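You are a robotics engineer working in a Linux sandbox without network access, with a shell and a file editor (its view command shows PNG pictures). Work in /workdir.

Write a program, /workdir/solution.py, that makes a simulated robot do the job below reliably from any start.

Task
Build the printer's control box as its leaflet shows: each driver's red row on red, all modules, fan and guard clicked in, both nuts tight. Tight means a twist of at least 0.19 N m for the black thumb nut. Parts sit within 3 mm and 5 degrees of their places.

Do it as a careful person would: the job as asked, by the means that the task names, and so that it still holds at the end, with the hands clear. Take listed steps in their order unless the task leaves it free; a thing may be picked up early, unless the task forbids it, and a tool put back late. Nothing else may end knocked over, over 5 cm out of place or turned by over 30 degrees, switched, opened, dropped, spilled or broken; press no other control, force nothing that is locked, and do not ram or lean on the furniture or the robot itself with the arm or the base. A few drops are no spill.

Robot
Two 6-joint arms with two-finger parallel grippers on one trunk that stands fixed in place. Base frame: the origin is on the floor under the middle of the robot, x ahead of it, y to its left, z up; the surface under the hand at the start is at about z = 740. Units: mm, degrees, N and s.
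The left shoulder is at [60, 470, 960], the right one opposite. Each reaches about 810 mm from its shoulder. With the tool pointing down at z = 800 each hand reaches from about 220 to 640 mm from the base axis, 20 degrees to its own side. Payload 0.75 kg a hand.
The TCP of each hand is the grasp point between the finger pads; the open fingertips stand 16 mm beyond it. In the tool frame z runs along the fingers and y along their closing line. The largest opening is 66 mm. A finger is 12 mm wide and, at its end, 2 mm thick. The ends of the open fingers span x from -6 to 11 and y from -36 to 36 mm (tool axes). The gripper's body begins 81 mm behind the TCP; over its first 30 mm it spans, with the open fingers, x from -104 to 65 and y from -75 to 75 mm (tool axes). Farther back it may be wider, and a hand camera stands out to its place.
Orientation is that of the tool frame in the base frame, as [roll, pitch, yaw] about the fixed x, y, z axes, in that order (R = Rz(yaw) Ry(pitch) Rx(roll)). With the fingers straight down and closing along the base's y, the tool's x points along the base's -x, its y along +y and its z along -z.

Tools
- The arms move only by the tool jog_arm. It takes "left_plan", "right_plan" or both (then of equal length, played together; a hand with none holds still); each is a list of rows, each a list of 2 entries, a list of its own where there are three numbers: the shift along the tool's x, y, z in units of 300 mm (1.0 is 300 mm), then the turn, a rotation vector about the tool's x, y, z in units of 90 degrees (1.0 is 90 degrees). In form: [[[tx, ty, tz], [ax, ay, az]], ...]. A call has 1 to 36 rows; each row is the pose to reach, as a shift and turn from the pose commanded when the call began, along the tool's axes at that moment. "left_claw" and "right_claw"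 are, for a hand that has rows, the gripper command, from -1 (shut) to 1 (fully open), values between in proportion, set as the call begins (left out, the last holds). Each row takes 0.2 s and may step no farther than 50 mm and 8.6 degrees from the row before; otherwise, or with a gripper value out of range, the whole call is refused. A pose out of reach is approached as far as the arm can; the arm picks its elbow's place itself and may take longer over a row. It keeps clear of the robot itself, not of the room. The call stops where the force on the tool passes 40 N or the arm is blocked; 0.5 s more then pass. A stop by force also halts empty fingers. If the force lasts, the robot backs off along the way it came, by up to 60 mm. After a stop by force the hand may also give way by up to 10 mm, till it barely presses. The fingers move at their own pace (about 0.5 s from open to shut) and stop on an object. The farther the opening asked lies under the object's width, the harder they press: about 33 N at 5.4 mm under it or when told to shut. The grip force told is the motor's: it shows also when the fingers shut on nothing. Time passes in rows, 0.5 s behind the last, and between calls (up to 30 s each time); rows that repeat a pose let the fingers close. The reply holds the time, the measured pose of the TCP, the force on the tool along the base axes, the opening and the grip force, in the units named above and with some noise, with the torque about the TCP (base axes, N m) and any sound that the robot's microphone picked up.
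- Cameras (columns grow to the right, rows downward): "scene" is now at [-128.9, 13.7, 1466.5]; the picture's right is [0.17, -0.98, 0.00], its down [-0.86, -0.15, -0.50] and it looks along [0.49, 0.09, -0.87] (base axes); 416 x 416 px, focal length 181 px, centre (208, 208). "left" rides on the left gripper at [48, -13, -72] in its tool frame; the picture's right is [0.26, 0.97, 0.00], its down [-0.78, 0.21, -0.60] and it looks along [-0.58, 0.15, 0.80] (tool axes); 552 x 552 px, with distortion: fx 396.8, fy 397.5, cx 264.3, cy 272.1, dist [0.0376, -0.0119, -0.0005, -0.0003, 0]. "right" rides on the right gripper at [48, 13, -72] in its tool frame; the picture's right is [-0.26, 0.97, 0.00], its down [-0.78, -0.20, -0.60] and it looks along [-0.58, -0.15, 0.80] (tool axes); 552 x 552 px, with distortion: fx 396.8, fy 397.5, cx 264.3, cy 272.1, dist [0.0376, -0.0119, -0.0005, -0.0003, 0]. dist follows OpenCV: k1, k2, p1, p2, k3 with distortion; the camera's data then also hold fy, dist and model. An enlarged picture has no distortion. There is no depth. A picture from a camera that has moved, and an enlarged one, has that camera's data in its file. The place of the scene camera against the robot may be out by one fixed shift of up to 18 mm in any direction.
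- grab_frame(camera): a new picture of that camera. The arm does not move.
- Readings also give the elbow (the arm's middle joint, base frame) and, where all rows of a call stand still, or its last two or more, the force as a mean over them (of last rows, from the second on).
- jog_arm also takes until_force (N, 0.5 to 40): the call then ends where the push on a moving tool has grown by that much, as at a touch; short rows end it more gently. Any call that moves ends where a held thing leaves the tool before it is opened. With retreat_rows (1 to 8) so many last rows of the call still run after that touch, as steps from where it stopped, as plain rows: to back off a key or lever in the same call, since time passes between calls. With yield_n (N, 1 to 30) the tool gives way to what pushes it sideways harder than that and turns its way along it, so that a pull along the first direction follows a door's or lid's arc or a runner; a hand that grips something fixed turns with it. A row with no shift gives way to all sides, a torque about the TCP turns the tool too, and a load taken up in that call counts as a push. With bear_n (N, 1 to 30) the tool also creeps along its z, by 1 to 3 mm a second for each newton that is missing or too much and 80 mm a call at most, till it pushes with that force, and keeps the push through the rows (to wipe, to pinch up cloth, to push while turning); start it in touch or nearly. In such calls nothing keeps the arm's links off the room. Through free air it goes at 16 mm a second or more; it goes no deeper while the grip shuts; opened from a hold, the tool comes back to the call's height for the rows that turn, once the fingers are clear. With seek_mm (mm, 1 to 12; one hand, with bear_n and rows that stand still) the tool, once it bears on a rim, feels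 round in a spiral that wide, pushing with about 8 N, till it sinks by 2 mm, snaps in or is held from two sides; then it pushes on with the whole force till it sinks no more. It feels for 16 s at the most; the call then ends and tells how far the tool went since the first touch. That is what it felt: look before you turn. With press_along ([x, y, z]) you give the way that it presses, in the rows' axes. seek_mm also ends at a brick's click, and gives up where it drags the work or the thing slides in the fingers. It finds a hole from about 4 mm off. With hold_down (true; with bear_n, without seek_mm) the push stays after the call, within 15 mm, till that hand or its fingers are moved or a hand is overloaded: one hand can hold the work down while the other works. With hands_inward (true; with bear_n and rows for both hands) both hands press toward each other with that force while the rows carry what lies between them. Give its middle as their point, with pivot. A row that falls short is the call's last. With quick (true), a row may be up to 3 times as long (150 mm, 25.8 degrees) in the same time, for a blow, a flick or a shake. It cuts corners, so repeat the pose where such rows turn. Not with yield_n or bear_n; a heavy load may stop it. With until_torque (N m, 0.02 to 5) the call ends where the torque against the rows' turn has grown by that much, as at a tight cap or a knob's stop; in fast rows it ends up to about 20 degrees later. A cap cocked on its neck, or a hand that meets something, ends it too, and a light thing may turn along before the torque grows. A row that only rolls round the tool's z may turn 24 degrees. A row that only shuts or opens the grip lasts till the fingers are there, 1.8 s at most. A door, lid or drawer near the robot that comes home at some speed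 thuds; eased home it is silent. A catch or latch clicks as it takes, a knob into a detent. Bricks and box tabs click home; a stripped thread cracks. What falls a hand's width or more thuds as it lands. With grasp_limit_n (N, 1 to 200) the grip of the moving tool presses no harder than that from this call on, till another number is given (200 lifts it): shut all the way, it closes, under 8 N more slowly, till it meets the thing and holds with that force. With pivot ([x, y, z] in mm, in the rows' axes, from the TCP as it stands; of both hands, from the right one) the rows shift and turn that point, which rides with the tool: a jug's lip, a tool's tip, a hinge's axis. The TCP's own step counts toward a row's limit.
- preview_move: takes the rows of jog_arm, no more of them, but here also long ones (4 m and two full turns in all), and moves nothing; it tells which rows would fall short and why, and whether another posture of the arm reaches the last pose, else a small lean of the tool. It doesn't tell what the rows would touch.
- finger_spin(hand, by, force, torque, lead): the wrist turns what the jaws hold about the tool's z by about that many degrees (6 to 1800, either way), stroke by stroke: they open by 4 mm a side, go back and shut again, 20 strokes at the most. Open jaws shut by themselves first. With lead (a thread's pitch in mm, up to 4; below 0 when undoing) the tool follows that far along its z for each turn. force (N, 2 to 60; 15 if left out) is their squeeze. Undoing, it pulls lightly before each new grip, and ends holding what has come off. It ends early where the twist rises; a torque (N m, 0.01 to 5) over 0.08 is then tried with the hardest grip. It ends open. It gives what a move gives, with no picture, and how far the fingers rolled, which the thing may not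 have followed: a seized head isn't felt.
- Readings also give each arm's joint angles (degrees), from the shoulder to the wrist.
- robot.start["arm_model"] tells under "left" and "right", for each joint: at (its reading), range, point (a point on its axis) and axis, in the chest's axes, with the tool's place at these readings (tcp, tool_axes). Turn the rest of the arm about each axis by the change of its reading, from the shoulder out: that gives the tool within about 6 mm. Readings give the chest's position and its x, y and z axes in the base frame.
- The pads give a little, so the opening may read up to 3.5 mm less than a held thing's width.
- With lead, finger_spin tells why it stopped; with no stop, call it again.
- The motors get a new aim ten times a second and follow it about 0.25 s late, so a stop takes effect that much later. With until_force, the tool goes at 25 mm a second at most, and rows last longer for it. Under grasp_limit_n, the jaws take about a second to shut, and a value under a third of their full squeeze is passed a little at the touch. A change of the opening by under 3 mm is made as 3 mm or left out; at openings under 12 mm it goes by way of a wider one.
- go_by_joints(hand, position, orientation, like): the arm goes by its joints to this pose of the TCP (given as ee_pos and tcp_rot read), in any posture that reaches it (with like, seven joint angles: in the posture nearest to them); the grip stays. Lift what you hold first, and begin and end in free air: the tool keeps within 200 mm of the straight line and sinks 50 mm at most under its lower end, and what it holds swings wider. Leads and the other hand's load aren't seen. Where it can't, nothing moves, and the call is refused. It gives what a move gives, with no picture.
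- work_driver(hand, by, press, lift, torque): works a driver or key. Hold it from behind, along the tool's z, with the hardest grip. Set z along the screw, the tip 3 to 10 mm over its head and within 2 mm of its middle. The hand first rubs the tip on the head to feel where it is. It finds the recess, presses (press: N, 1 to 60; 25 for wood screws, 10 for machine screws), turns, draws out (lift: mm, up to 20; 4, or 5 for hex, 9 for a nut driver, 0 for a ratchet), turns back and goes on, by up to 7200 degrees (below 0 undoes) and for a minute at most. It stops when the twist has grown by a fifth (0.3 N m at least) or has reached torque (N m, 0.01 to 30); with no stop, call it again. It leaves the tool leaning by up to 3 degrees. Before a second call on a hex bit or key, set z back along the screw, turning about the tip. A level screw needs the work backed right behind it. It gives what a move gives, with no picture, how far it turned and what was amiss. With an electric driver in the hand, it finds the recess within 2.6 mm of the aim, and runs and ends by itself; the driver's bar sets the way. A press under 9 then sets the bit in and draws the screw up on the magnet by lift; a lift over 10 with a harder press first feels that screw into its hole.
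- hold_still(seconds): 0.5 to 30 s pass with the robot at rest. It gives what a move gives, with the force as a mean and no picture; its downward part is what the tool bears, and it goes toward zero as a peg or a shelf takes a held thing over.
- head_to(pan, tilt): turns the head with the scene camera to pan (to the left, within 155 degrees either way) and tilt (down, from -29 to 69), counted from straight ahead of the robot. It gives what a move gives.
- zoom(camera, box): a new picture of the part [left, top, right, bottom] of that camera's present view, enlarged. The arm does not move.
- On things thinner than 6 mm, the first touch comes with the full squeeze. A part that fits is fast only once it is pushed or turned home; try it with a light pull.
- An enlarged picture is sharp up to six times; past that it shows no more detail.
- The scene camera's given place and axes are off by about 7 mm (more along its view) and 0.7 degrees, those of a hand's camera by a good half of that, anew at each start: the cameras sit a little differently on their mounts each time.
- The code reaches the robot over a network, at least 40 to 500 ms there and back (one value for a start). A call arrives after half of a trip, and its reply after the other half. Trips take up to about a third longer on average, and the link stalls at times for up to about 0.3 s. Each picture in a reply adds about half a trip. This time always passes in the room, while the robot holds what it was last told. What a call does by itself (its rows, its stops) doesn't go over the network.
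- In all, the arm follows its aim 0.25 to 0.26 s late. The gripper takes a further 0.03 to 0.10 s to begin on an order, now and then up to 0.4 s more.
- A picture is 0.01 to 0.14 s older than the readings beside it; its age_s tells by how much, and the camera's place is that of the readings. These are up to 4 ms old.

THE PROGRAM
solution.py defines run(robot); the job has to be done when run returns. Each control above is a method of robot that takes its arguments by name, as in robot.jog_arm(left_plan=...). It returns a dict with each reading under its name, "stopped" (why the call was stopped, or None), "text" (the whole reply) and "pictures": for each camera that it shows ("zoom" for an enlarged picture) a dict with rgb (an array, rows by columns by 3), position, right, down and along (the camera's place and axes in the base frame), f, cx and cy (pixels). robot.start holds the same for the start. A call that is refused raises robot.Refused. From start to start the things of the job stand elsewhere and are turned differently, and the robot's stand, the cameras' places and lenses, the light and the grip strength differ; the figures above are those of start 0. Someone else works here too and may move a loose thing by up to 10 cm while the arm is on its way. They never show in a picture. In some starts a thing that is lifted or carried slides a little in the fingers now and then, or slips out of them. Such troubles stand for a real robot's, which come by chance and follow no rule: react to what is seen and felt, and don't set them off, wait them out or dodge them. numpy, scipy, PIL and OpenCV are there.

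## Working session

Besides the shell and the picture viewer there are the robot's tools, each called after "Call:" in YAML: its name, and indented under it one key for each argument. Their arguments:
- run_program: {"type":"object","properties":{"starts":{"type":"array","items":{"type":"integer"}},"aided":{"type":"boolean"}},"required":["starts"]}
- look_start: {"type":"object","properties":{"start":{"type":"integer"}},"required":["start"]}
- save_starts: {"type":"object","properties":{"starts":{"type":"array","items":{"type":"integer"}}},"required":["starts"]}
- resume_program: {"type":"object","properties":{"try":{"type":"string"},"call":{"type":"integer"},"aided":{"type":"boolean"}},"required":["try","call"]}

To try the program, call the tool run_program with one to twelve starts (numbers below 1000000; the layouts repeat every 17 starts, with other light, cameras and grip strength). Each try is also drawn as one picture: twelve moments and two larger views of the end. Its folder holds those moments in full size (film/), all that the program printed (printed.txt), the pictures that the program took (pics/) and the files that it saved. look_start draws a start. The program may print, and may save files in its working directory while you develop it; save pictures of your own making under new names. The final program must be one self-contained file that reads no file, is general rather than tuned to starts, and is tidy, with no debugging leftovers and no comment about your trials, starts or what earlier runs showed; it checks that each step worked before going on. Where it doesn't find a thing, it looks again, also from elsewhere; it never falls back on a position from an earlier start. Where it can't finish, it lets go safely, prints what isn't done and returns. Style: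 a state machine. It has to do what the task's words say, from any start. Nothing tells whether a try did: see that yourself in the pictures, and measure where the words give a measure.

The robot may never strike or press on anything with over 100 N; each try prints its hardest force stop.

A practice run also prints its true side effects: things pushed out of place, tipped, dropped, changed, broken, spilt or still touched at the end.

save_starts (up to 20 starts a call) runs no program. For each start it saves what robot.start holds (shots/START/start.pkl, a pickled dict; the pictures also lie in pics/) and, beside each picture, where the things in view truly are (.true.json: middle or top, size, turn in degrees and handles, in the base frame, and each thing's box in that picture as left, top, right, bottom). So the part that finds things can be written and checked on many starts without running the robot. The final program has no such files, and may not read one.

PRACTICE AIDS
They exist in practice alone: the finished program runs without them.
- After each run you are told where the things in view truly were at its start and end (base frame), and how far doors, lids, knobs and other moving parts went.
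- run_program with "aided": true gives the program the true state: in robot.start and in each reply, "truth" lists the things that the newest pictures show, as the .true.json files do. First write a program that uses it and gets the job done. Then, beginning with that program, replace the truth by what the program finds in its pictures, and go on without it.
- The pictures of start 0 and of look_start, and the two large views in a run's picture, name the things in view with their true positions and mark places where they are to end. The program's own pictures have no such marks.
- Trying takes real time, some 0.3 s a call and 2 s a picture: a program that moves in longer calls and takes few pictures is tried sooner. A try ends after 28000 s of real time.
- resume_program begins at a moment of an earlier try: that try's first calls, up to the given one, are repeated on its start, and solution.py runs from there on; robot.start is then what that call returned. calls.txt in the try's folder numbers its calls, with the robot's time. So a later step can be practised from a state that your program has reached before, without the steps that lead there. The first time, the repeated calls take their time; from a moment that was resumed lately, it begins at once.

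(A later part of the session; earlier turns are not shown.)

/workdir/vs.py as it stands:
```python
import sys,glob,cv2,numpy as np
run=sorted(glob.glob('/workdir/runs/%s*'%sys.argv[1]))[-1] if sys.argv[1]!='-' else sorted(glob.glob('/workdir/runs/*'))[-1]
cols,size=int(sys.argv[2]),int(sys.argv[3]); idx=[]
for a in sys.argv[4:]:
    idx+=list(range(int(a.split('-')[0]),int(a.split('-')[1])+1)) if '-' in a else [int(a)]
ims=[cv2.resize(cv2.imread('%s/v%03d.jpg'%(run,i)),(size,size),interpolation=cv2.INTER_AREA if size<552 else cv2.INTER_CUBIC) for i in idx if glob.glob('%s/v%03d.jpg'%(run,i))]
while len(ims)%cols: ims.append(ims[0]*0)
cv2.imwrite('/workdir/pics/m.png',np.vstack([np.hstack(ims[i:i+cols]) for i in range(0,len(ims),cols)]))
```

```bash
cd /workdir; for r in $(ls runs | tail -4); do echo $r; ./S $r | cut -c1-330; done
```

```text
054_start0

main board tilt 0  | c90 m[-1.2 0 -1.9] w[-0.2 1.5 49.4] w[-1.0 1.1 44.9] BACK e[-2.9 7.1 28.6] c105 m[-1.0 -1.4 -0.3] BACK c113 m[0.7 -4.0 -1.5] BACK c121 m[-1.0 -0.5 0.2] w[-0.1 0.9 45.0] BACK e[4.5 3.8 26.8] c136 m[-1.7 1.6 -1.9] BACK {TROUBLE the main board is not in the fingers} RECOVER REFIND {TROUBLE HOPELESS the main boa
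054_start1

main board tilt 0  | c90 m[0.1 -0.2 0.4] w[-1.0 -1.6 46.4] => 0.7 [-0 0.0 0.0 0.0 -0.0 -0]
driver 1 tilt 27  | {TROUBLE the fingers did not close on the driver 1} RECOVER
driver 1 tilt 27  | c132 m[-1.3 -0.0 -2.2] BACK c140 m[-0.6 0.1 0.8] w[0.1 0.0 1.9] w[0.2 0.1 2.0] <heard: snap> w[0.8 -0.0 0.8] => 0.8 [0.0 -0.4 0.7 0.5 -0.1 0.3]
driver 2 tilt 18  | c166 m[-0.5 -0.4 -1.0] w[0.5 -0.2 2.1] w[0.3 -0.1 1.9] w[0.2 -0.1 1.8] <heard: snap> w[-0.0 -0.1 0.8] => 0.8 [-0.0 -0.3 0.5 0.1 0.0 0.0]
driver 3 tilt 9  | c193 m[0.0 -0.8 -0.1] BACK c201 m[-0.8 -0.4 -0.4] w[-0.2 -0.0 1.4] w[-0.6 0.2 1.3] w[-0.7 0.3 1.2] <heard: snap> w[-0.3 0.4 0.3] => 0.8 [-0.0 -0.0 0.2 0.0 0.4 -0.9]
driver 4 tilt 0  | c228 m[-0.7 -0.9 -1.8] BACK c236 m[-1.5 -1.7 -1.3] BACK c244 m[-0.0 2.1 0.5] BACK c252 m[-1.4 -1.0 0.8] BACK c260 m[-0.3 0.0 -1.7] w[0.4 -0.3 0.8] w[0.3 -0.3 0.6] <heard: snap> w[0.5 -0.4 -0.1] => 0.8 [-0.0 0.0 0.2 0.1 0.1 1]
driver 5 tilt 0  | c286 m[-1.5 -1.2 -0.8] BACK c294 m[-0.0 -0.5 -1.4] w[0.4 -0.6 0.9] w[0.1 -0.4 0.7] <heard: snap> w[0.0 -0.4 -0.1] => 0.8 [-0.0 0.0 0.1 0.1 0.2 0.0]
heater relay tilt 0  | c320 m[0.5 0.0 -1.5] w[-0.3 -0.1 4.7] <heard: snap> w[0.3 -0.6 1.3] => 0.9 [-0.0 -0.5 1.7 1.1 0.1 -0.3]
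heat sink tilt 0  | c345 m[-0.6 -0.9 -0.7] BACK c353 m[0.8 0.8 0.3] w[-0 -0.4 0.4] <heard: snap> w[-0.1 -0.3 -0.7] => 0.8 [0.0 0 -0.0 0.0 -0.5 -0.3]
radio module tilt 12  | c378 m[-0.2 -1.7 -2.1] BACK c386 m[-0.0 -0.1 -1.5] w[-1.9 0.8 4.5] w[-2.4 1.0 4.3] BACK c397 m[0.2 -0.0 -0.7] w[-0.0 -0.3 3.2] <heard: snap> w[1.1 -0.7 0.0] => 0.8 [0.0 -0.1 0.1 0.3 -0.2 0.2]
yellow fuse tilt 0  | c422 m[-0.3 0.2 -0.6] w[-0.8 0.2 5.3] w[-1.4 0.3 3.3] <heard: snap> w[-1.2 0.2 -0.1] => 0.9 [0.0 0.0 0.3 0.1 -0.0 0.2]
red fuse tilt 0  | c448 m[0.0 0.4 -0.0] w[-0.2 -0.4 4.8] w[-0.4 -0.5 3.2] <heard: snap> w[-0.0 -0.9 -0.7] => 0.7 [-0.0 0.1 0.2 0.1 -0.0 0.2]
left terminal block tilt 9  | c474 m[-0.3 0.3 0.7] w[-0.2 -0.7 0.3] w[-1.0 -0.3 0.1] <heard: snap> w[-0.5 -0.4 -1.0] => 0.6 [-0.1 0.3 -0.9 -0.0 1.3 0.1]
right terminal block tilt 0  | c500 m[0.1 1.0 -0.0] w[0.0 -0.6 0.8] <heard: snap> w[-0.1 -0.3 -0.5] => 0.6 [-0.0 0.2 -0.8 0.1 0.5 0.1]
left sleeve tilt 33  | c525 m[-0.7 -0 0.2] w[1.2 -0.5 43.5] => 0.8 [0.4 0.3 -0.0 -0.1 -0.1 0]
right sleeve tilt 48  | c555 m[-0.2 0.3 -0.4] w[0.7 2.1 48.4] w[0.5 4.5 48.5] BACK c567 m[-0.3 0.5 0.4] w[0.0 -0.1 48.4] w[-1.3 0.6 48.2] BACK c579 m[-0.1 -0.6 -1.3] w[-0.4 -2.2 47.4] w[0.9 -3.4 43.0] BACK c591 m[-1.2 1.3 1.1] BACK c599 m[-0.1 -1.0 -0.5] w[-0.2 -2.6 47.7] w[0.5 -3.8 45.8] BACK c611 m[-0.3 0.2 -0.1] w[-0.0 0.1 48
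hood tilt 18  | c657 m[-1.0 0.4 -0.1] w[-2.2 -0.8 6.4] BACK c668 m[-0.4 -0.3 0.2] w[-1.7 -0.6 6.6] => 0.7 [0.0 0.0 -0.0 0 -0.0 0]
left nut tilt 6  | {TROUBLE the fingers did not close on the left nut} RECOVER
left nut tilt 6  | {TROUBLE the fingers did not close on the left nut} RECOVER
left nut tilt 6  | {TROUBLE the fingers did not close on the left nut} RECOVER
left nut tilt 6  | {TROUBLE the fingers did not close on the left nut} RECOVER
left nut tilt 6  | {TROUBLE the left nut is not in the fingers} RECOVER <heard: thud> REFIND {TROUBLE HOPELESS the left nut is lost}
054_start2

main board tilt 0  | c90 m[-0.4 -0.1 0.1] w[-0.5 -1.1 46.1] => 0.7 [0 0.0 0.0 0 -0.0 0]
driver 1 tilt 24  | c121 m[0.2 -0.1 -0.0] w[0.3 -0.8 1.9] w[0.0 -0.7 1.8] <heard: snap> w[0.1 -0.7 0.6] => 0.8 [-0.0 -0.3 0.7 0.4 -0.2 0.3]
driver 2 tilt 15  | c147 m[-0.7 -0.3 -1.4] w[0.0 -0.7 2.0] w[0.2 -0.8 1.9] <heard: snap> w[-0.1 -0.4 0.9] => 0.8 [-0.0 -0.2 0.4 0.0 0.0 0.3]
driver 3 tilt 6  | c173 m[-0.7 -0.6 0.1] BACK c181 m[-0.1 -0.0 0.1] w[-0.3 -0.1 1.0] w[-0.6 0 0.7] <heard: snap> w[-0.5 0.1 -0.1] => 0.8 [-0.0 -0.1 0.3 0.1 0.3 -0.0]
driver 4 tilt 0  | c207 m[0.4 0.9 0.0] w[0.0 -0.6 0.8] w[-0.3 -0.6 0.6] <heard: snap> w[-0.0 -0.2 -0.5] => 0.8 [-0.1 -0.0 0.2 0.1 0.1 1.0]
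driver 5 tilt 0  | c233 m[0.7 1.8 1.7] BACK c241 m[-1.0 -0.5 -1.4] BACK c249 m[-0.2 0.0 -0.2] w[0.9 -0.5 2.0] w[0.9 -0.4 1.9] w[1.2 -0.6 1.8] <heard: snap> w[1.3 -0.6 0.9] => 0.8 [-0.0 0.0 0.1 0.2 0.0 -0.0]
heater relay tilt 0  | c276 m[-0.7 -0.4 -2] w[-1.0 1.1 4.8] w[-0.9 0.7 3.1] <heard: snap> w[-0.4 0.6 0.1] => 0.8 [-0.0 -0.3 1.3 0.5 -0.1 0.2]
heat sink tilt 0  | c302 m[0.1 0.4 0.3] w[0.0 -0.1 0.7] <heard: snap> w[0.8 -0.6 -0.4] => 0.9 [-0.0 -0.0 -0.0 -0.0 -0.1 -0.3]
radio module tilt 12  | c327 m[0.0 0.7 -0.9] w[0.8 -0.3 4.0] w[0.7 -0.5 4] w[0.4 -0.5 2.5] <heard: snap> w[0.8 -0.3 -0.3] => 0.8 [0.0 -0.6 -0.0 0.5 -0.0 1.0]
yellow fuse tilt 0  | c354 m[-0.2 -0.3 -0.5] w[2.1 -3.9 -2.2] BACK c364 m[0.5 0.3 0.7] w[3.0 -0.2 -2.7] BACK c374 m[-0.9 -0.5 -1.2] w[2.2 0 -1.1] BACK c384 m[0.0 0.1 0.1] w[3.6 0.2 -3.0] BACK c394 m[-0.5 1.0 0.9] w[3.5 0.2 -1.6] BACK c404 m[0.5 0.1 -0.0] w[3.3 -2.9 -2.0] BACK c414 m[-0.0 0.6 -0.0] w[1.6 -0.0 -1.2] w[4.7 -1.2 -10
054_start3

main board tilt 0  | c90 m[-0.4 -0.0 0.3] w[-0 -1.0 46.4] => 0.6 [-0 0.0 0.0 0.0 0.0 0]
driver 1 tilt 30  | c121 m[-0.6 -0.2 -0.2] w[0.3 -0.0 2.1] w[0.2 -0.0 2.1] w[0.0 0.1 1.9] <heard: snap> w[0.3 -0.1 0.9] => 0.8 [-0.0 -0.3 0.6 0.4 -0.4 0.7]
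driver 2 tilt 21  | c148 m[-0.4 0.0 -1.1] w[-0.2 -0.3 2.1] w[-0.7 0.2 2.2] w[-0.6 0.6 1.8] <heard: snap> w[-0.1 0.3 1] => 0.8 [-0.1 -0.2 0.5 0.2 0.0 0.0]
driver 3 tilt 12  | c175 m[-0.3 0.6 -0.0] w[0.7 -0.0 1.7] w[0.7 0.0 1.5] <heard: snap> w[1.2 0.0 0.5] => 0.8 [-0.0 -0.1 0.4 0.0 -0.2 0.8]
driver 4 tilt 3  | c201 m[-0.0 0 -0.7] w[0.0 -0.3 1.1] w[-0.4 -0.1 1.1] w[-0.4 -0.0 0.9] <heard: snap> w[-0.1 -0.1 0.1] => 0.7 [-0.1 -0.0 0.3 0.2 0.3 -0.0]
driver 5 tilt 0  | c228 m[-0.4 0.2 -0.6] w[0.1 -0.2 1.2] w[-0.5 0.1 0.9] <heard: snap> w[-0.3 0.2 0] => 0.8 [-0.0 0.0 0.1 0.2 -0.0 0.2]
heater relay tilt 0  | c254 m[-0.8 -1.0 -2.3] BACK c262 m[0.6 -0.4 -2.5] w[1.4 -0.7 5.2] w[1.5 -1.0 4.5] w[1.5 -0.9 3.7] <heard: snap> w[1.6 -0.7 1.4] => 0.7 [-0.1 -0.3 1.6 0.2 -0.1 0.6]
heat sink tilt 6  | c289 m[-0.5 0.1 -0.0] w[-0.7 0.2 0.8] w[-1.4 0.4 0.7] <heard: snap> w[-1.2 0.2 -0.3] => 0.8 [-0.0 -0.0 0.0 0.1 0.0 -0.2]
radio module tilt 18  | c315 m[0.3 -0.8 -1.3] BACK c323 m[0.1 -0.3 -1.1] w[-1.0 0.0 4.0] w[-0.8 0.2 3.6] <heard: snap> w[0.6 0.0 -0.3] => 0.7 [-0.1 -0.4 0.5 0.0 -0.2 0.2]
yellow fuse tilt 0  | c349 m[0.0 -0.0 -1.3] w[-0.6 0.5 6.0] w[-0.6 0.2 4.6] w[-0.9 0.4 3.4] <heard: snap> w[-0.5 0.4 0.3] => 0.8 [-0 -0.1 0.2 0.5 -0.1 0.2]
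red fuse tilt 0  | c376 m[-0.0 0.0 -0.5] w[0.1 0.3 5.1] w[-0.0 0.0 2.9] <heard: snap> w[0.2 -0.0 -0.4] => 0.8 [-0 -0.0 0.3 0.1 -0.0 0.5]
left terminal block tilt 21  | c402 m[-1.0 -0.9 -0.5] BACK c410 m[-0.6 -0.2 -1.1] w[-0.8 -0.2 0.2] w[-1.7 0.0 0.1] <heard: snap> w[-1.9 0.0 -0.6] => 0.5 [0.0 0.1 -0.4 0.0 0.2 -0.6]
right terminal block tilt 12  | c436 m[-0.1 -0.8 0.0] BACK c444 m[-1.3 -1.4 -1.4] BACK c452 m[-0.4 0.7 0.2] w[0.6 0.1 1.0] w[0.2 0.3 0.9] <heard: snap> w[0.1 0.1 0.1] => 0.6 [0.1 0 -0.3 -0.1 -0.3 0.1]
left sleeve tilt 30  | c478 m[-0.2 0.1 0.2] w[-0 0.5 43.3] => 0.8 [0.0 -0.1 0.7 0.5 -0.5 -0]
right sleeve tilt 36  | c508 m[-0.9 -0.5 -0.2] w[-1.6 0.7 50.3] w[-2.5 1.3 50.4] BACK c520 m[-0.8 -0.6 -0.4] w[-2.7 0.7 50.5] w[-3.9 1.2 50.4] BACK c532 m[-0.5 -0.1 -0.5] w[-1.4 0.6 50.4] w[-2.2 0.3 50.5] BACK c544 m[-1.0 -0.7 -0.4] w[-2.6 0.3 50.6] w[-3.6 0.2 50.6] BACK c556 m[-0.7 0.2 -0.3] w[-1.3 -0.5 50.4] w[-2.8 -0.7 50.4] 
```

```bash
cd /workdir; for r in 0 1 2 3; do grep "@" runs/054_start$r/log.txt | tail -1; ls -l --time-style=full-iso runs/054_start$r/log.txt; done; ./L 054_start0 | cut -c1-170 | sed -n '/-- choose/,$p' | head -90
```

```text
-- choose   @139s
-rw-r--r-- 1 agent agent 13165 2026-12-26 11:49:44.373510771 +0000 runs/054_start0/log.txt
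-- choose left nut  @1553s
-rw-r--r-- 1 agent agent 81626 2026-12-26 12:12:10.553450315 +0000 runs/054_start1/log.txt
-- choose radio module  @689s
-rw-r--r-- 1 agent agent 42194 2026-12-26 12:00:23.089482087 +0000 runs/054_start2/log.txt
-- choose left sleeve  @1279s
-rw-r--r-- 1 agent agent 58879 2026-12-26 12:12:56.321448260 +0000 runs/054_start3/log.txt
-- choose @139s
-- preview main board 
 c71 l move err [-2.4 -0.9 0.67 0.14 -0.18 -0.22] F[-15 16 -2] gap 65.9/0
 v22 c72 look doubt 10 share 0.63 moved [-0.1 -0.52 0.03 0.1 -0.27 0.03] 0.5s
== state approach at call 72
-- approach main board tilt 0 
 c73 l move err [0.59 0.53 0.75 -0.14 -0.21 -0.28] F[2 -1 5] gap 29.9/0
 v23 c74 look doubt 15 share 0.77 moved [-0 -0.12 0.4 -0.01 -0.14 0.04] 0.6s
 c75 l move err [1.92 -1.82 0.21 -0.1 -0.08 -0.23] F[-8 3 4] gap 29.9/0
 v24 c76 look doubt 3 share 0.70 moved [-0.4 -0.07 0.42 -0.08 -0.04 0.02] 0.4s
-- grasp main board 
 c77 l slide [0.87 -3.74 -11.11] F[-8 3 4] gap 29.9/0
 c78 l slide [1.05 -2.42 -12.66] F[-8 4 4] gap 29.9/0
 c79 l slide [1.24 -1.08 -9.3] F[-8 3 4] gap 29.9/0
 c80 l rest F[6 -2 -0] gap 15.0/33
 c81 l move err [-0.69 0.16 -1.06 0.04 0.11 -0.07] F[-1 0 -9] gap 15.0/33
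 v25 c82 look_in_hand doubt 2 share 0.58 moved [-0.29 0.03 0.05 -0.03 0.07 0] 0.5s
-- carry main board 
 c83 l move err [-1.77 0.49 -1.6 0.25 0.37 -0.27] F[-12 15 -4] gap 15.0/33
 v26 c84 look_in_hand doubt 2 share 0.56 moved [-0.21 0 0.05 0.02 0.05 0.02] 0.4s
== state offer at call 84
-- offer main board 
 c85 l move err [0.22 0.55 -0.4 0.05 -0.16 -0] proud [-4.25 6.86 73.38] F[2 -3 3] gap 15.0/33
 v27 c86 look_in_hand doubt 2 share 0.56 moved [-0.23 0.02 0.08 -0 0.04 0.02] 0.6s
 c87 l slide [-3.05 -2.28 -10.69] proud [-2.53 3.66 62.99] F[2 -2 4] gap 15.0/33
 c88 l slide [-1.6 -1.52 -6.31] proud [-1.17 1.47 55.35] F[-2 2 2] gap 15.0/33
 c89 l slide [-0.39 -0.65 -1.85] proud [-0.77 1.14 53.85] F[-2 3 3] gap 15.0/33
 c90 l slide [-0.58 -0.55 -2.16] proud [-0.02 1.54 53.64] F[-1 2 6] gap 15.0/33
 c90 l close_in miss [-1.29 0 -1.94] askew [0.05 -0.15 0.17] proud [-0.02 1.54 53.64] F[-1 2 6] gap 15.0/33
-- enter main board 
 c91 l slide [-0 -0 -1] proud [-0.02 1.54 53.54] F[-2 3 6] gap 15.0/33
 c92 l wiggle 3.5 proud [-0.26 1.54 49.44] F[5 -6 3] gap 15.0/32
 c93 l wiggle 3.5 proud [-1.02 1.14 44.96] F[-13 14 0] gap 14.8/33
 v28 c94 look_in_hand doubt 2 share 0.58 moved [-0.05 0.06 -0.18 -0.51 -6.65 -1.37] 0.5s
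-- lower main board 
 c95 l slide [-0 -0 -14] proud [-1.1 3.23 38.74] F[0 0 6] gap 15.0/32
 c96 l slide [-0 -0 -14] proud [-3.22 5.9 28.62] F[-2 4 10] gap 15.1/33
 c97 l slide [-0 -0 -14] proud [-2.99 7.12 28.63] F[-7 10 25] gap 15.1/33
-- back_off main board 
 c98 l rest proud [-2.8 7.01 28.63] F[-3 2 -2] gap 15.1/33
 c99 l move err [1.06 -0.06 0.59 0.08 -0.06 0.23] proud [-2.95 8.27 70.63] F[1 0 -8] gap 15.1/33
== state offer at call 99
-- offer main board 
 c100 l move err [-0.66 0.12 -1.68 0.02 -0.06 -0.35] proud [-4.3 5.31 72.03] F[4 -4 2] gap 15.1/33
 v29 c101 look_in_hand doubt 2 share 0.60 moved [1.78 -0.17 0.45 0.16 -10.68 -3.93] 0.6s
 c102 l slide [-1.65 -3.76 -9.12] proud [-3.98 4.34 61.51] F[-16 19 0] gap 15.1/33
 c103 l slide [-2.41 -2.82 -4.84] proud [-2.72 1.98 57.87] F[-12 15 2] gap 15.1/33
 c104 l slide [-0.91 -2.12 -4.38] proud [-1.7 1.46 52.18] F[-13 18 0] gap 14.8/33
 c105 l slide [-0.9 -1.47 -0.49] proud [-1.43 1.37 51.99] F[-11 17 1] gap 14.8/33
 c105 l close_in miss [-1.06 -1.4 -0.3] askew [-9.95 -0.4 3.73] proud [-1.43 1.37 51.99] F[-11 17 1] gap 14.8/33
-- back_off main board 
 c106 l rest proud [-0.21 1.57 55.2] F[-11 13 -3] gap 14.8/33
 c107 l move err [1.11 -0.98 3.11 0.01 -0.09 0.17] proud [0.66 2.75 76.37] F[-0 1 -7] gap 14.8/33
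== state offer at call 107
-- offer main board 
 c108 l move err [-8.2 8.46 -1.26 -0.43 -0.42 0.09] proud [-13.11 -1.79 72.67] F[2 -1 3] gap 14.8/33
 v30 c109 look_in_hand doubt 2 share 0.55 moved [-0.36 0.1 -0.26 0.06 8.86 1.93] 0.6s
 <110 jog_arm> left hand out of reach, approached as far as the arm can: row 3 (row 3: joint 2 at its end (1 is at the shoulder); short by 7.0 mm and 0.0 degrees)
 c110 l slide [5.45 -9.92 -10.13] proud [-8.12 -1.22 53.76] F[6 -8 1] gap 15.3/32
 <111 jog_arm> left hand out of reach, approached as far as the arm can: row 1 (row 1: joint 2 at its end (1 is at the shoulder); short by 3.0 mm and 0.0 degrees)
 c111 l slide [3.24 -6.69 2.93] proud [-7.1 -0.51 60.04] F[-5 7 -0] gap 15.1/33
 <112 jog_arm> left hand out of reach, approached as far as the arm can: row 2 (row 2: joint 2 at its end (1 is at the shoulder); short by 6.0 mm and 0.0 degrees)
 c112 l slide [1.76 -6.38 -6.55] proud [-5.25 -0.41 60.1] F[-4 6 1] gap 15.1/33
 <113 jog_arm> left hand out of reach, approached as far as the arm can: row 2 (row 2: joint 2 at its end (1 is at the shoulder); short by 6.0 mm and 0.0 degrees)
 c113 l slide [1.14 -4.91 -8.41] proud [-4.15 -0.37 53.24] F[2 -2 2] gap 15.1/33
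 c113 l close_in miss [0.79 -4.05 -1.54] askew [8.22 -0.79 -1.84] proud [-4.15 -0.37 53.24] F[2 -2 2] gap 15.1/33
-- back_off main board 
 c114 l rest proud [-22.09 -13.74 56.81] F[14 -19 -2] gap 15.1/33
 c115 l move err [-11.3 19.02 9.49 -0.55 -0.55 -0.19] F[7 -9 -7] gap 15.0/33
== state offer at call 115
-- offer main board 
 c116 l move err [0.13 3.61 -2.4 0.22 0.26 0.06] proud [-8.3 5.97 71.1] F[1 -2 3] gap 15.0/33
 v31 c117 look_in_hand doubt 2 share 0.57 moved [-1.49 0.15 -0.98 -0.81 2.66 2.38] 0.4s
 c118 l slide [-2.48 -4.32 -9.18] proud [-4.03 1.47 58.53] F[-16 18 -1] gap 15.0/33
 c119 l slide [0.44 -2.75 -1.84] proud [-0.76 2.41 56.61] F[-16 20 -1] gap 15.0/33
 c120 l slide [-1.43 -0.19 -3.12] proud [-0.34 1.97 55.81] F[1 -0 2] gap 15.0/33
 c121 l slide [-1.45 -0.12 -4.12] proud [-0.61 1.29 51.48] F[5 -5 2] gap 15.0/33
 c121 l close_in miss [-1.02 -0.57 0.22] askew [3.15 0.04 -1.96] proud [-0.61 1.29 51.48] F[5 -5 2] gap 15.0/33
-- enter main board 
 c122 l slide [-0 -0 -1] proud [-0.5 1.28 51.18] F[1 1 3] gap 15.0/33
 c123 l wiggle 3.5 proud [-0.16 0.99 45.06] F[9 -10 3] gap 15.0/33
 v32 c124 look_in_hand doubt 2 share 0.56 moved [0.38 -0.03 0.18 0.34 2.94 -0.11] 0.6s
-- lower main board 
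 c125 l slide [-0 -0 -14] proud [0.48 1.39 39.54] F[3 -5 6] gap 15.0/33
 c126 l slide [-0 -0 -14] proud [2.64 2.01 29.55] F[4 -7 9] gap 15.0/33
 c127 l slide [-0 -0 -14] proud [4.02 2.81 26.98] F[-2 2 18] gap 15.0/33
 c128 l slide [-0 -0 -14] proud [4.57 3.87 26.86] F[-7 3 30] gap 15.0/32
-- back_off main board 
 c129 l rest proud [5.25 3.21 27.63] F[-11 13 -4] gap 15.0/33
 c130 l move err [0.81 -0.35 1.13 0.01 0.1 0.11] proud [5.48 4.18 71.05] F[1 1 -8] gap 15.0/34
```

```bash
cd /workdir; ./L 054_start1 | cut -c1-150 | sed -n '/approach driver 1/,/-- carry/p' | head -24; ./L 054_start1 | cut -c1-150 | sed -n '/approach right sleeve/,/approach hood/p' | grep -v " slide \|== state" | head -110
```

```text
-- approach driver 1 tilt 27 
 c104 r move err [-2 -0.43 -1.58 -0.25 -0.22 0.16] F[4 2 4] gap 28.8/0
 v31 c105 look doubt 15 share 0.81 moved [-1.07 -0.28 -0.41 -0.18 -0.15 -0.12] 0.3s
 c106 r move err [-1.63 3.58 0.32 -0.09 0.12 0.57] F[-13 -10 4] gap 28.8/0
 v32 c107 look doubt 3 share 0.77 moved [-0.02 0.12 -0.09 -0.22 -0 0.15] 0.4s
-- grasp driver 1 
 c108 r slide [2.96 2.73 -11.08] F[-13 -10 4] gap 28.8/0
 c109 r slide [-0.12 2.66 -7.75] F[-13 -10 4] gap 28.8/0
 c110 r slide [0.58 2.23 -6.11] F[-13 -11 5] gap 28.8/0
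 c111 r rest F[11 8 -1] gap 21.1/33
TROUBLE the fingers did not close on the driver 1
== state recover at call 111
-- recover driver 1 
 c112 r rest F[10 7 -2] gap 21.1/33
 c113 r claw 28.8 F[12 9 -3] gap 29.1/0
 c114 r move err [0.23 -0.65 1.68 0.09 -0.03 0.01] F[0 1 -7] gap 29.1/0
== state choose at call 114
-- choose driver 1 @201s
== state approach at call 114
-- approach driver 1 tilt 27 
 c115 r move err [3.83 -4.36 -3.54 -0.02 -0.12 -0.53] F[1 0 4] gap 29.1/0
 v33 c116 look doubt 15 share 0.74 moved [0.2 -0.18 -0.22 -0.52 -0.05 -0.12] 0.3s
 c117 r move err [-2.07 -1.33 -0.88 -0.19 0.51 -0.27] F[-13 -9 4] gap 29.1/0
 v34 c118 look doubt 3 share 0.69 moved [-0.38 0.14 -0.13 -0.76 -0 -0.05] 0.4s
-- approach right sleeve tilt 48 
 c538 r move err [-0.13 -1.8 1.67 0.33 -0.13 -0.17] F[1 1 -0] gap 27.3/0
 v170 c539 look doubt 15 share 0.73 moved [0.07 -0.23 3.25 0.28 -0.21 0.52] 0.5s
 c540 r move err [-0.08 0.35 -0.26 -0.1 -0.1 -0.21] F[-11 -12 6] gap 27.3/0
 v171 c541 look doubt 3 share 0.84 moved [1.07 1.12 0.37 0.04 0.48 -0.48] 0.2s
-- grasp right sleeve 
 c545 r rest F[8 10 -5] gap 12.4/33
 c546 r move err [-4.09 -1.84 -5.21 -0.44 0.88 0.3] F[2 1 -7] gap 12.4/33
 v172 c547 look_in_hand doubt 2 share 0.84 moved [-1.25 -0.04 0.53 0.04 -0.15 -0.09] 0.3s
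-- carry right sleeve 
 <548 jog_arm> right hand out of reach, approached as far as the arm can: row 13 (row 13: the arm can't take that pose from this posture; short by 19.
 c548 r move err [157.87 53.38 -10.86 0.05 0.27 -9.83] F[8 9 -5] gap 12.4/33
 v173 c549 look_in_hand doubt 2 share 0.86 moved [-1.24 -0.06 0.57 0.06 -0.31 -0.13] 0.4s
-- offer right sleeve 
 c550 r move err [-12.27 -4.44 -10.58 -1.92 3.37 1.95] proud [14.61 -16.09 60.77] F[-3 -9 4] gap 12.4/33
 v174 c551 look_in_hand doubt 2 share 0.78 moved [-1.06 0.06 0.09 0.05 -0.86 -0.11] 0.5s
 c555 r close_in miss [-0.29 0.38 -0.41] askew [-1.49 2.92 1.89] proud [0.79 -0.54 50.51] F[-6 -9 4] gap 12.4/33
-- enter right sleeve 
 c557 r wiggle 3.5 proud [0.78 2.1 48.49] F[0 -2 7] gap 12.4/33
 c558 r wiggle 3.5 proud [0.5 4.55 48.54] F[0 -2 4] gap 12.4/34
 v175 c559 look_in_hand doubt 2 share 0.82 moved [-1.14 0.03 0.2 0.05 -0.9 -0.12] 0.4s
-- back_off right sleeve 
 c560 r rest proud [0.12 5.73 49.54] F[0 -1 -2] gap 12.4/33
 c561 r move err [1.11 -0.63 0.72 0.34 -0.5 -0.08] proud [0.88 6.82 69.2] F[-1 4 -6] gap 12.4/33
-- offer right sleeve 
 c562 r move err [1.48 0.05 1.15 -0.06 0.32 -0.28] proud [11.7 0.47 73.15] F[-4 -7 4] gap 12.4/33
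 v176 c563 look_in_hand doubt 2 share 0.96 moved [-1.26 -0.05 0.48 0.08 -0.61 -0.18] 0.4s
 c567 r close_in miss [-0.38 0.52 0.45] askew [-0.75 0.11 -0.53] proud [0.94 -0.45 49.64] F[-4 -8 5] gap 12.4/33
-- enter right sleeve 
 c569 r wiggle 3.5 proud [0.01 -0.19 48.48] F[1 2 7] gap 12.4/34
 c570 r wiggle 3.5 proud [-1.37 0.69 48.29] F[0 0 7] gap 12.4/34
 v177 c571 look_in_hand doubt 2 share 0.80 moved [-1.28 0.02 0.34 0.05 -1.06 -0.1] 0.4s
 v178 c571 look_in_hand doubt 8 share 0.80 moved [-0.13 0.04 -0.01 -0.01 -0.6 0.04] 0.4s
-- back_off right sleeve 
 c572 r rest proud [-1.66 0.41 48.64] F[0 -1 0] gap 12.4/33
 c573 r move err [0.46 -0.7 -1.77 0.09 -0.06 -0.08] proud [-0.82 0.54 66.65] F[-1 1 -6] gap 12.4/33
-- offer right sleeve 
 c574 r move err [-0.7 1.76 2.34 0.09 -0.16 0.11] proud [9.64 -1.14 74.39] F[-4 -6 5] gap 12.4/33
 v179 c575 look_in_hand doubt 2 share 0.96 moved [0.1 -0.04 -0.01 0.03 0.34 -0.06] 0.4s
 c579 r close_in miss [-0.19 -0.62 -1.39] askew [-0.68 -0.17 -0.19] proud [-0.21 -0.49 51.49] F[-3 -5 6] gap 12.4/33
-- enter right sleeve 
 c581 r wiggle 3.5 proud [-0.44 -2.27 47.43] F[-1 -1 2] gap 12.4/33
 c582 r wiggle 3.5 proud [0.92 -3.48 43.06] F[4 4 1] gap 12.4/33
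 v180 c583 look_in_hand doubt 2 share 0.79 moved [-1.17 0.25 1.03 -0.13 -3.33 0.28] 0.5s
 v181 c583 look_in_hand doubt 8 share 0.80 moved [-1.39 0.29 1.18 -0.12 -3.91 0.47] 0.5s
-- back_off right sleeve 
 c584 r rest proud [-0.29 -2.78 42.87] F[1 4 -2] gap 12.4/33
 c585 r move err [0.05 -1.54 -1.75 -0.09 0.04 -0.14] proud [1.49 -3.35 66.61] F[-0 -0 -6] gap 12.4/34
-- offer right sleeve 
 <586 jog_arm> right hand out of reach, approached as far as the arm can: row 2 (row 2: the arm can't take that pose from this posture; short by 7.0 m
 c586 r move err [-4.84 -2.99 2.95 0.85 -1.39 -0.21] proud [0.51 5.12 75.32] F[1 1 -4] gap 12.4/33
 v182 c587 look_in_hand doubt 2 share 0.97 moved [-0.76 -0.12 0.93 0.03 -1.28 -0.04] 0.4s
 c591 r close_in miss [-1.23 1.31 1.15] askew [2.32 -1.95 -0.98] proud [1.85 0.27 48.95] F[-0 -0 4] gap 12.4/33
-- back_off right sleeve 
 c592 r rest proud [0.48 6.52 59.55] F[-2 2 -5] gap 12.4/33
 c593 r move err [4.21 5.61 21.8 2.7 -1.13 -0.24] F[2 3 -4] gap 12.4/33
-- offer right sleeve 
 c594 r move err [1.73 -2.6 -1.42 -0.28 0.18 -0.55] proud [1.78 10.56 70.8] F[0 2 4] gap 12.4/33
 v183 c595 look_in_hand doubt 2 share 0.96 moved [-0.03 -0.07 -0.09 0.1 -0.33 -0.19] 0.4s
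 c599 r close_in miss [-0.19 -1.05 -0.52] askew [-0.47 0.27 0.14] proud [-0.64 -0.41 50.62] F[-0 2 4] gap 12.4/33
-- enter right sleeve 
 c601 r wiggle 3.5 proud [-0.24 -2.61 47.73] F[-4 -2 4] gap 12.4/33
 c602 r wiggle 3.5 proud [0.51 -3.83 45.8] F[-2 -4 4] gap 12.4/33
 v184 c603 look_in_hand doubt 2 share 0.69 moved [-0.55 -0.02 0.41 0.07 -1.66 -0.11] 0.5s
 v185 c603 look_in_hand doubt 8 share 0.69 moved [-0.58 0.04 0.52 -0.01 -1.5 0.05] 0.5s
-- back_off right sleeve 
 c604 r rest proud [0.01 -3.47 45.64] F[2 1 -3] gap 12.4/33
 c605 r move err [-1.04 0.77 2.12 -0.02 -0.27 0.27] proud [-0.71 -4.58 70.53] F[0 -1 -7] gap 12.4/33
-- offer right sleeve 
 c606 r move err [-1.52 -0.73 -0.37 0.07 0.19 0.2] proud [-0.85 7.61 71.86] F[1 2 5] gap 12.4/33
 v186 c607 look_in_hand doubt 2 share 0.96 moved [-0.77 -0.04 0.63 0.04 -1.66 -0.06] 0.3s
 c611 r close_in miss [-0.32 0.24 -0.11] askew [1.24 -0.56 0.59] proud [0.66 -0.48 50.21] F[0 3 5] gap 12.4/33
-- enter right sleeve 
 c613 r wiggle 3.5 proud [-0.04 0.18 48.07] F[-2 -5 4] gap 12.4/33
 c614 r wiggle 3.5 proud [-2.49 0.8 48.17] F[-4 -6 6] gap 12.4/34
 v187 c615 look_in_hand doubt 2 share 0.72 moved [0.12 0.03 0.01 -0.04 0.3 0.06] 0.4s
 v188 c615 look_in_hand doubt 8 share 0.72 moved [0.12 0.02 0.04 -0.03 0.37 0.09] 0.4s
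-- back_off right sleeve 
 c616 r rest proud [-2.01 2.38 48.88] F[1 2 0] gap 12.4/33
 c617 r move err [-0.06 2.51 0.56 -0.24 0.03 0.06] proud [-4.19 2.36 68.96] F[-0 -2 -8] gap 12.4/33
-- offer right sleeve 
 c618 r move err [-0.78 0.43 -1.63 0.03 -0.17 0.02] proud [-1.81 8.81 70.64] F[2 3 6] gap 12.4/33
 v189 c619 look_in_hand doubt 2 share 0.96 moved [-0.02 -0.02 0.01 0.02 -0.06 -0.04] 0.4s
 c623 r close_in miss [-0.43 -0.69 0.8] askew [0.22 -0.14 0.12] proud [-0.25 -0.21 49.31] F[0 2 5] gap 12.4/33
-- enter right sleeve 
 c625 r wiggle 3.5 proud [0.44 0.76 48.47] F[-2 -1 4] gap 12.4/33
 c626 r wiggle 3.5 proud [0.32 1.79 48.35] F[-2 -2 3] gap 12.4/33
 v190 c627 look_in_hand doubt 2 share 0.72 moved [0.11 0.04 0.26 -0.12 0.71 0.2] 0.4s
 v191 c627 look_in_hand doubt 8 share 0.72 moved [0.12 0.06 0.32 -0.1 0.89 0.33] 0.5s
-- lower right sleeve 
-- release right sleeve 
 c633 r rest proud [-4.09 2.93 -2.22] F[0 3 -4] gap 11.8/33
 c634 r claw 27.5 proud [-4.12 3.02 -2.16] F[1 2 -2] gap 27.6/0
 c635 r move err [0.7 1.3 1.75 0.03 -0.04 -0.05] F[1 -0 -9] gap 27.6/0
 v192 c636 look doubt 6 share 0.67 moved [-2.44 -2.3 1.37 0.01 -0.24 -1.53] 0.4s
 v193 c636 release doubt 2 share 0.11 moved [0.09 -0.09 -0.31 0.19 0.23 0] 0.3s
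-- choose right sleeve @1366s
 <637 jog_arm> right hand out of reach, approached as far as the arm can: row 13 (row 13: joint 4 at its end (1 is at the shoulder); short by 46.0 mm 
 c637 r move err [50.6 259.07 -119.24 9.42 -19.14 28.05] F[7 10 1] gap 27.6/0
-- preview hood 
 c638 l move err [-0.99 -0.28 0.04 0.14 -0.24 0.12] F[-3 7 1] gap 66.0/0
 v194 c639 look doubt 10 share 0.76 moved [2.39 0.43 1.98 -0.13 0.12 -0.2] 0.4s
-- approach hood tilt 18 
```

```bash
cd /workdir; ./L 054_start3 | cut -c1-150 | sed -n '/approach left sleeve/,$p' | grep -v " slide \|== state" | head -64; python vs.py 054_start1 3 500 171 172 176 177 189 192; cp pics/m.png pics/m1.png
```

```text
-- approach left sleeve tilt 30 
 c461 r move err [-0.54 -2.36 -5.04 -0.13 0.08 -0] F[-10 -8 1] gap 26.7/0
 v150 c462 look doubt 15 share 0.57 moved [-1.58 3.11 0.58 -0.07 0.38 0.6] 0.6s
 c463 r move err [-0.87 0.46 -1.55 -0.2 0.22 -0.07] F[-13 -11 3] gap 26.7/0
 v151 c464 look doubt 3 share 0.62 moved [0.59 0.62 -0.05 -0.02 0.45 0.12] 0.3s
-- grasp left sleeve 
 c468 r rest F[1 3 -2] gap 11.9/32
 c469 r move err [0.83 0.47 1.72 0.12 -0.16 0.03] F[-1 -1 -7] gap 11.9/33
 v152 c470 look_in_hand doubt 2 share 0.88 moved [-0.33 -0.06 -0.14 0.02 -0.24 -0.02] 0.3s
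-- carry left sleeve 
 c471 r move err [-0.38 -0.81 0.11 0.07 -0.14 0.2] F[6 14 -3] gap 11.9/33
 v153 c472 look_in_hand doubt 2 share 0.81 moved [-0.2 -0.05 -0.29 0.05 -0.24 -0.06] 0.4s
 v154 c472 look doubt 10 share 0.66 moved [0.82 0.55 0.47 0.19 -0.26 0.19] 0.3s
-- offer left sleeve 
 c473 r move err [-0.47 -1.62 -1.1 -0.24 -0.15 0.28] proud [1.91 7.34 70.98] F[3 4 5] gap 11.9/33
 v155 c474 look_in_hand doubt 2 share 0.90 moved [-0.31 -0.06 -0.15 0.03 -0.3 -0.03] 0.4s
 c478 r close_in miss [-0.29 0.18 0.29] askew [-0.11 0.03 0.23] proud [-0.04 0.52 49.81] F[2 5 4] gap 11.9/33
-- enter left sleeve 
 c480 r wiggle 3.5 proud [-0 0.58 43.3] F[-2 -3 2] gap 11.9/34
 v156 c481 look_in_hand doubt 2 share 0.89 moved [-0.52 -0.02 -0.02 -0.02 -0.82 0.02] 0.4s
-- lower left sleeve 
-- release left sleeve 
 c487 r rest proud [-0.32 0.55 0.27] F[-6 -14 -2] gap 11.9/34
 c488 r claw 27.5 proud [-1.54 0.9 1.38] F[-2 -3 -0] gap 27.8/0
 c489 r move err [1.11 1.15 1.11 -0.09 0.06 -0.23] F[-1 0 -6] gap 27.8/0
 v157 c490 look doubt 6 share 0.68 moved [0.22 0.16 -0.22 -0.25 0.56 0.21] 0.4s
 v158 c490 release doubt 2 share 0.84 moved [0.08 -0.17 0.72 0.56 -0.58 -0] 0.3s
-- choose left sleeve @1279s
-- approach right sleeve tilt 36 
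 c491 r move err [0.25 -2.29 -0.69 0.3 -0.11 -0.32] F[13 11 -4] gap 27.8/0
 v159 c492 look doubt 15 share 0.64 moved [-3.02 -2.97 2.39 0.37 0.2 -0.27] 0.5s
 c493 r move err [0.95 -0.3 1.03 0.1 0.02 -0.36] F[-14 -13 3] gap 27.8/0
 v160 c494 look doubt 3 share 0.79 moved [2.36 1.77 0.2 -0.1 0.52 -0.52] 0.3s
-- grasp right sleeve 
 c498 r rest F[-4 -4 -2] gap 11.6/33
 c499 r move err [0.14 -0.74 -0 -0.19 -0.01 -0.09] F[8 7 -6] gap 11.6/33
 v161 c500 look_in_hand doubt 2 share 0.87 moved [-0.41 0.19 0.26 -0.34 0.54 0.52] 0.3s
-- carry right sleeve 
 c501 r move err [0.82 -0.82 -0.89 0.21 -0.38 0.32] F[7 8 -4] gap 11.6/33
 v162 c502 look_in_hand doubt 2 share 0.78 moved [-0.24 0.23 0.02 -0.29 0.33 0.44] 0.4s
-- offer right sleeve 
 c503 r move err [-0.45 -1.36 -1.07 0.2 0.17 -0.33] proud [-2.53 8.64 71.14] F[2 3 5] gap 11.6/33
 v163 c504 look_in_hand doubt 2 share 0.72 moved [-0.25 0.22 0.07 -0.28 0.38 0.43] 0.5s
 c508 r close_in miss [-0.96 -0.59 -0.29] askew [0.24 -0.01 -0.45] proud [-0.41 0.43 50.4] F[3 4 8] gap 11.6/33
-- enter right sleeve 
 c510 r wiggle 3.5 proud [-1.65 0.74 50.32] F[-3 -3 5] gap 11.6/33
 c511 r wiggle 3.5 proud [-2.54 1.38 50.44] F[-0 -2 5] gap 11.6/33
 v164 c512 look_in_hand doubt 2 share 0.67 moved [-0.15 0.04 -0.07 -0.13 0.46 0.19] 0.5s
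-- back_off right sleeve 
 c513 r rest proud [-2.38 1.36 50.59] F[1 1 -1] gap 11.6/33
 c514 r move err [-0.19 -0.46 -0.09 -0.05 0.01 0.01] proud [-1.78 1.04 68.5] F[-1 -1 -7] gap 11.6/33
-- offer right sleeve 
 c515 r move err [-0.15 0.88 1.08 -0.24 -0.11 -0.12] proud [-4.5 8.92 73.28] F[3 3 5] gap 11.6/33
 v165 c516 look_in_hand doubt 2 share 0.72 moved [-0.18 0.18 -0 -0.23 0.48 0.36] 0.5s
 c520 r close_in miss [-0.82 -0.69 -0.41] askew [-0.09 -0.06 -0.27] proud [-0.5 0.28 50.52] F[3 1 7] gap 11.6/33
-- enter right sleeve 
 c522 r wiggle 3.5 proud [-2.78 0.76 50.5] F[-0 1 7] gap 11.6/33
 c523 r wiggle 3.5 proud [-3.99 1.27 50.4] F[-2 -3 6] gap 11.6/33
 v166 c524 look_in_hand doubt 2 share 0.66 moved [-0.19 0.03 -0.03 -0.11 0.5 0.17] 0.5s
-- back_off right sleeve 
 c525 r rest proud [-4.84 1.14 51.22] F[1 2 0] gap 11.6/33
 c526 r move err [-0.15 -0.05 -0.76 0.05 -0.03 0.3] proud [-4.72 0.83 68.45] F[-1 0 -8] gap 11.6/34
-- offer right sleeve 
 c527 r move err [0.92 -0.54 -0.37 0.04 -0.02 0.13] proud [-3.37 10.04 71.85] F[3 2 5] gap 11.6/33
```

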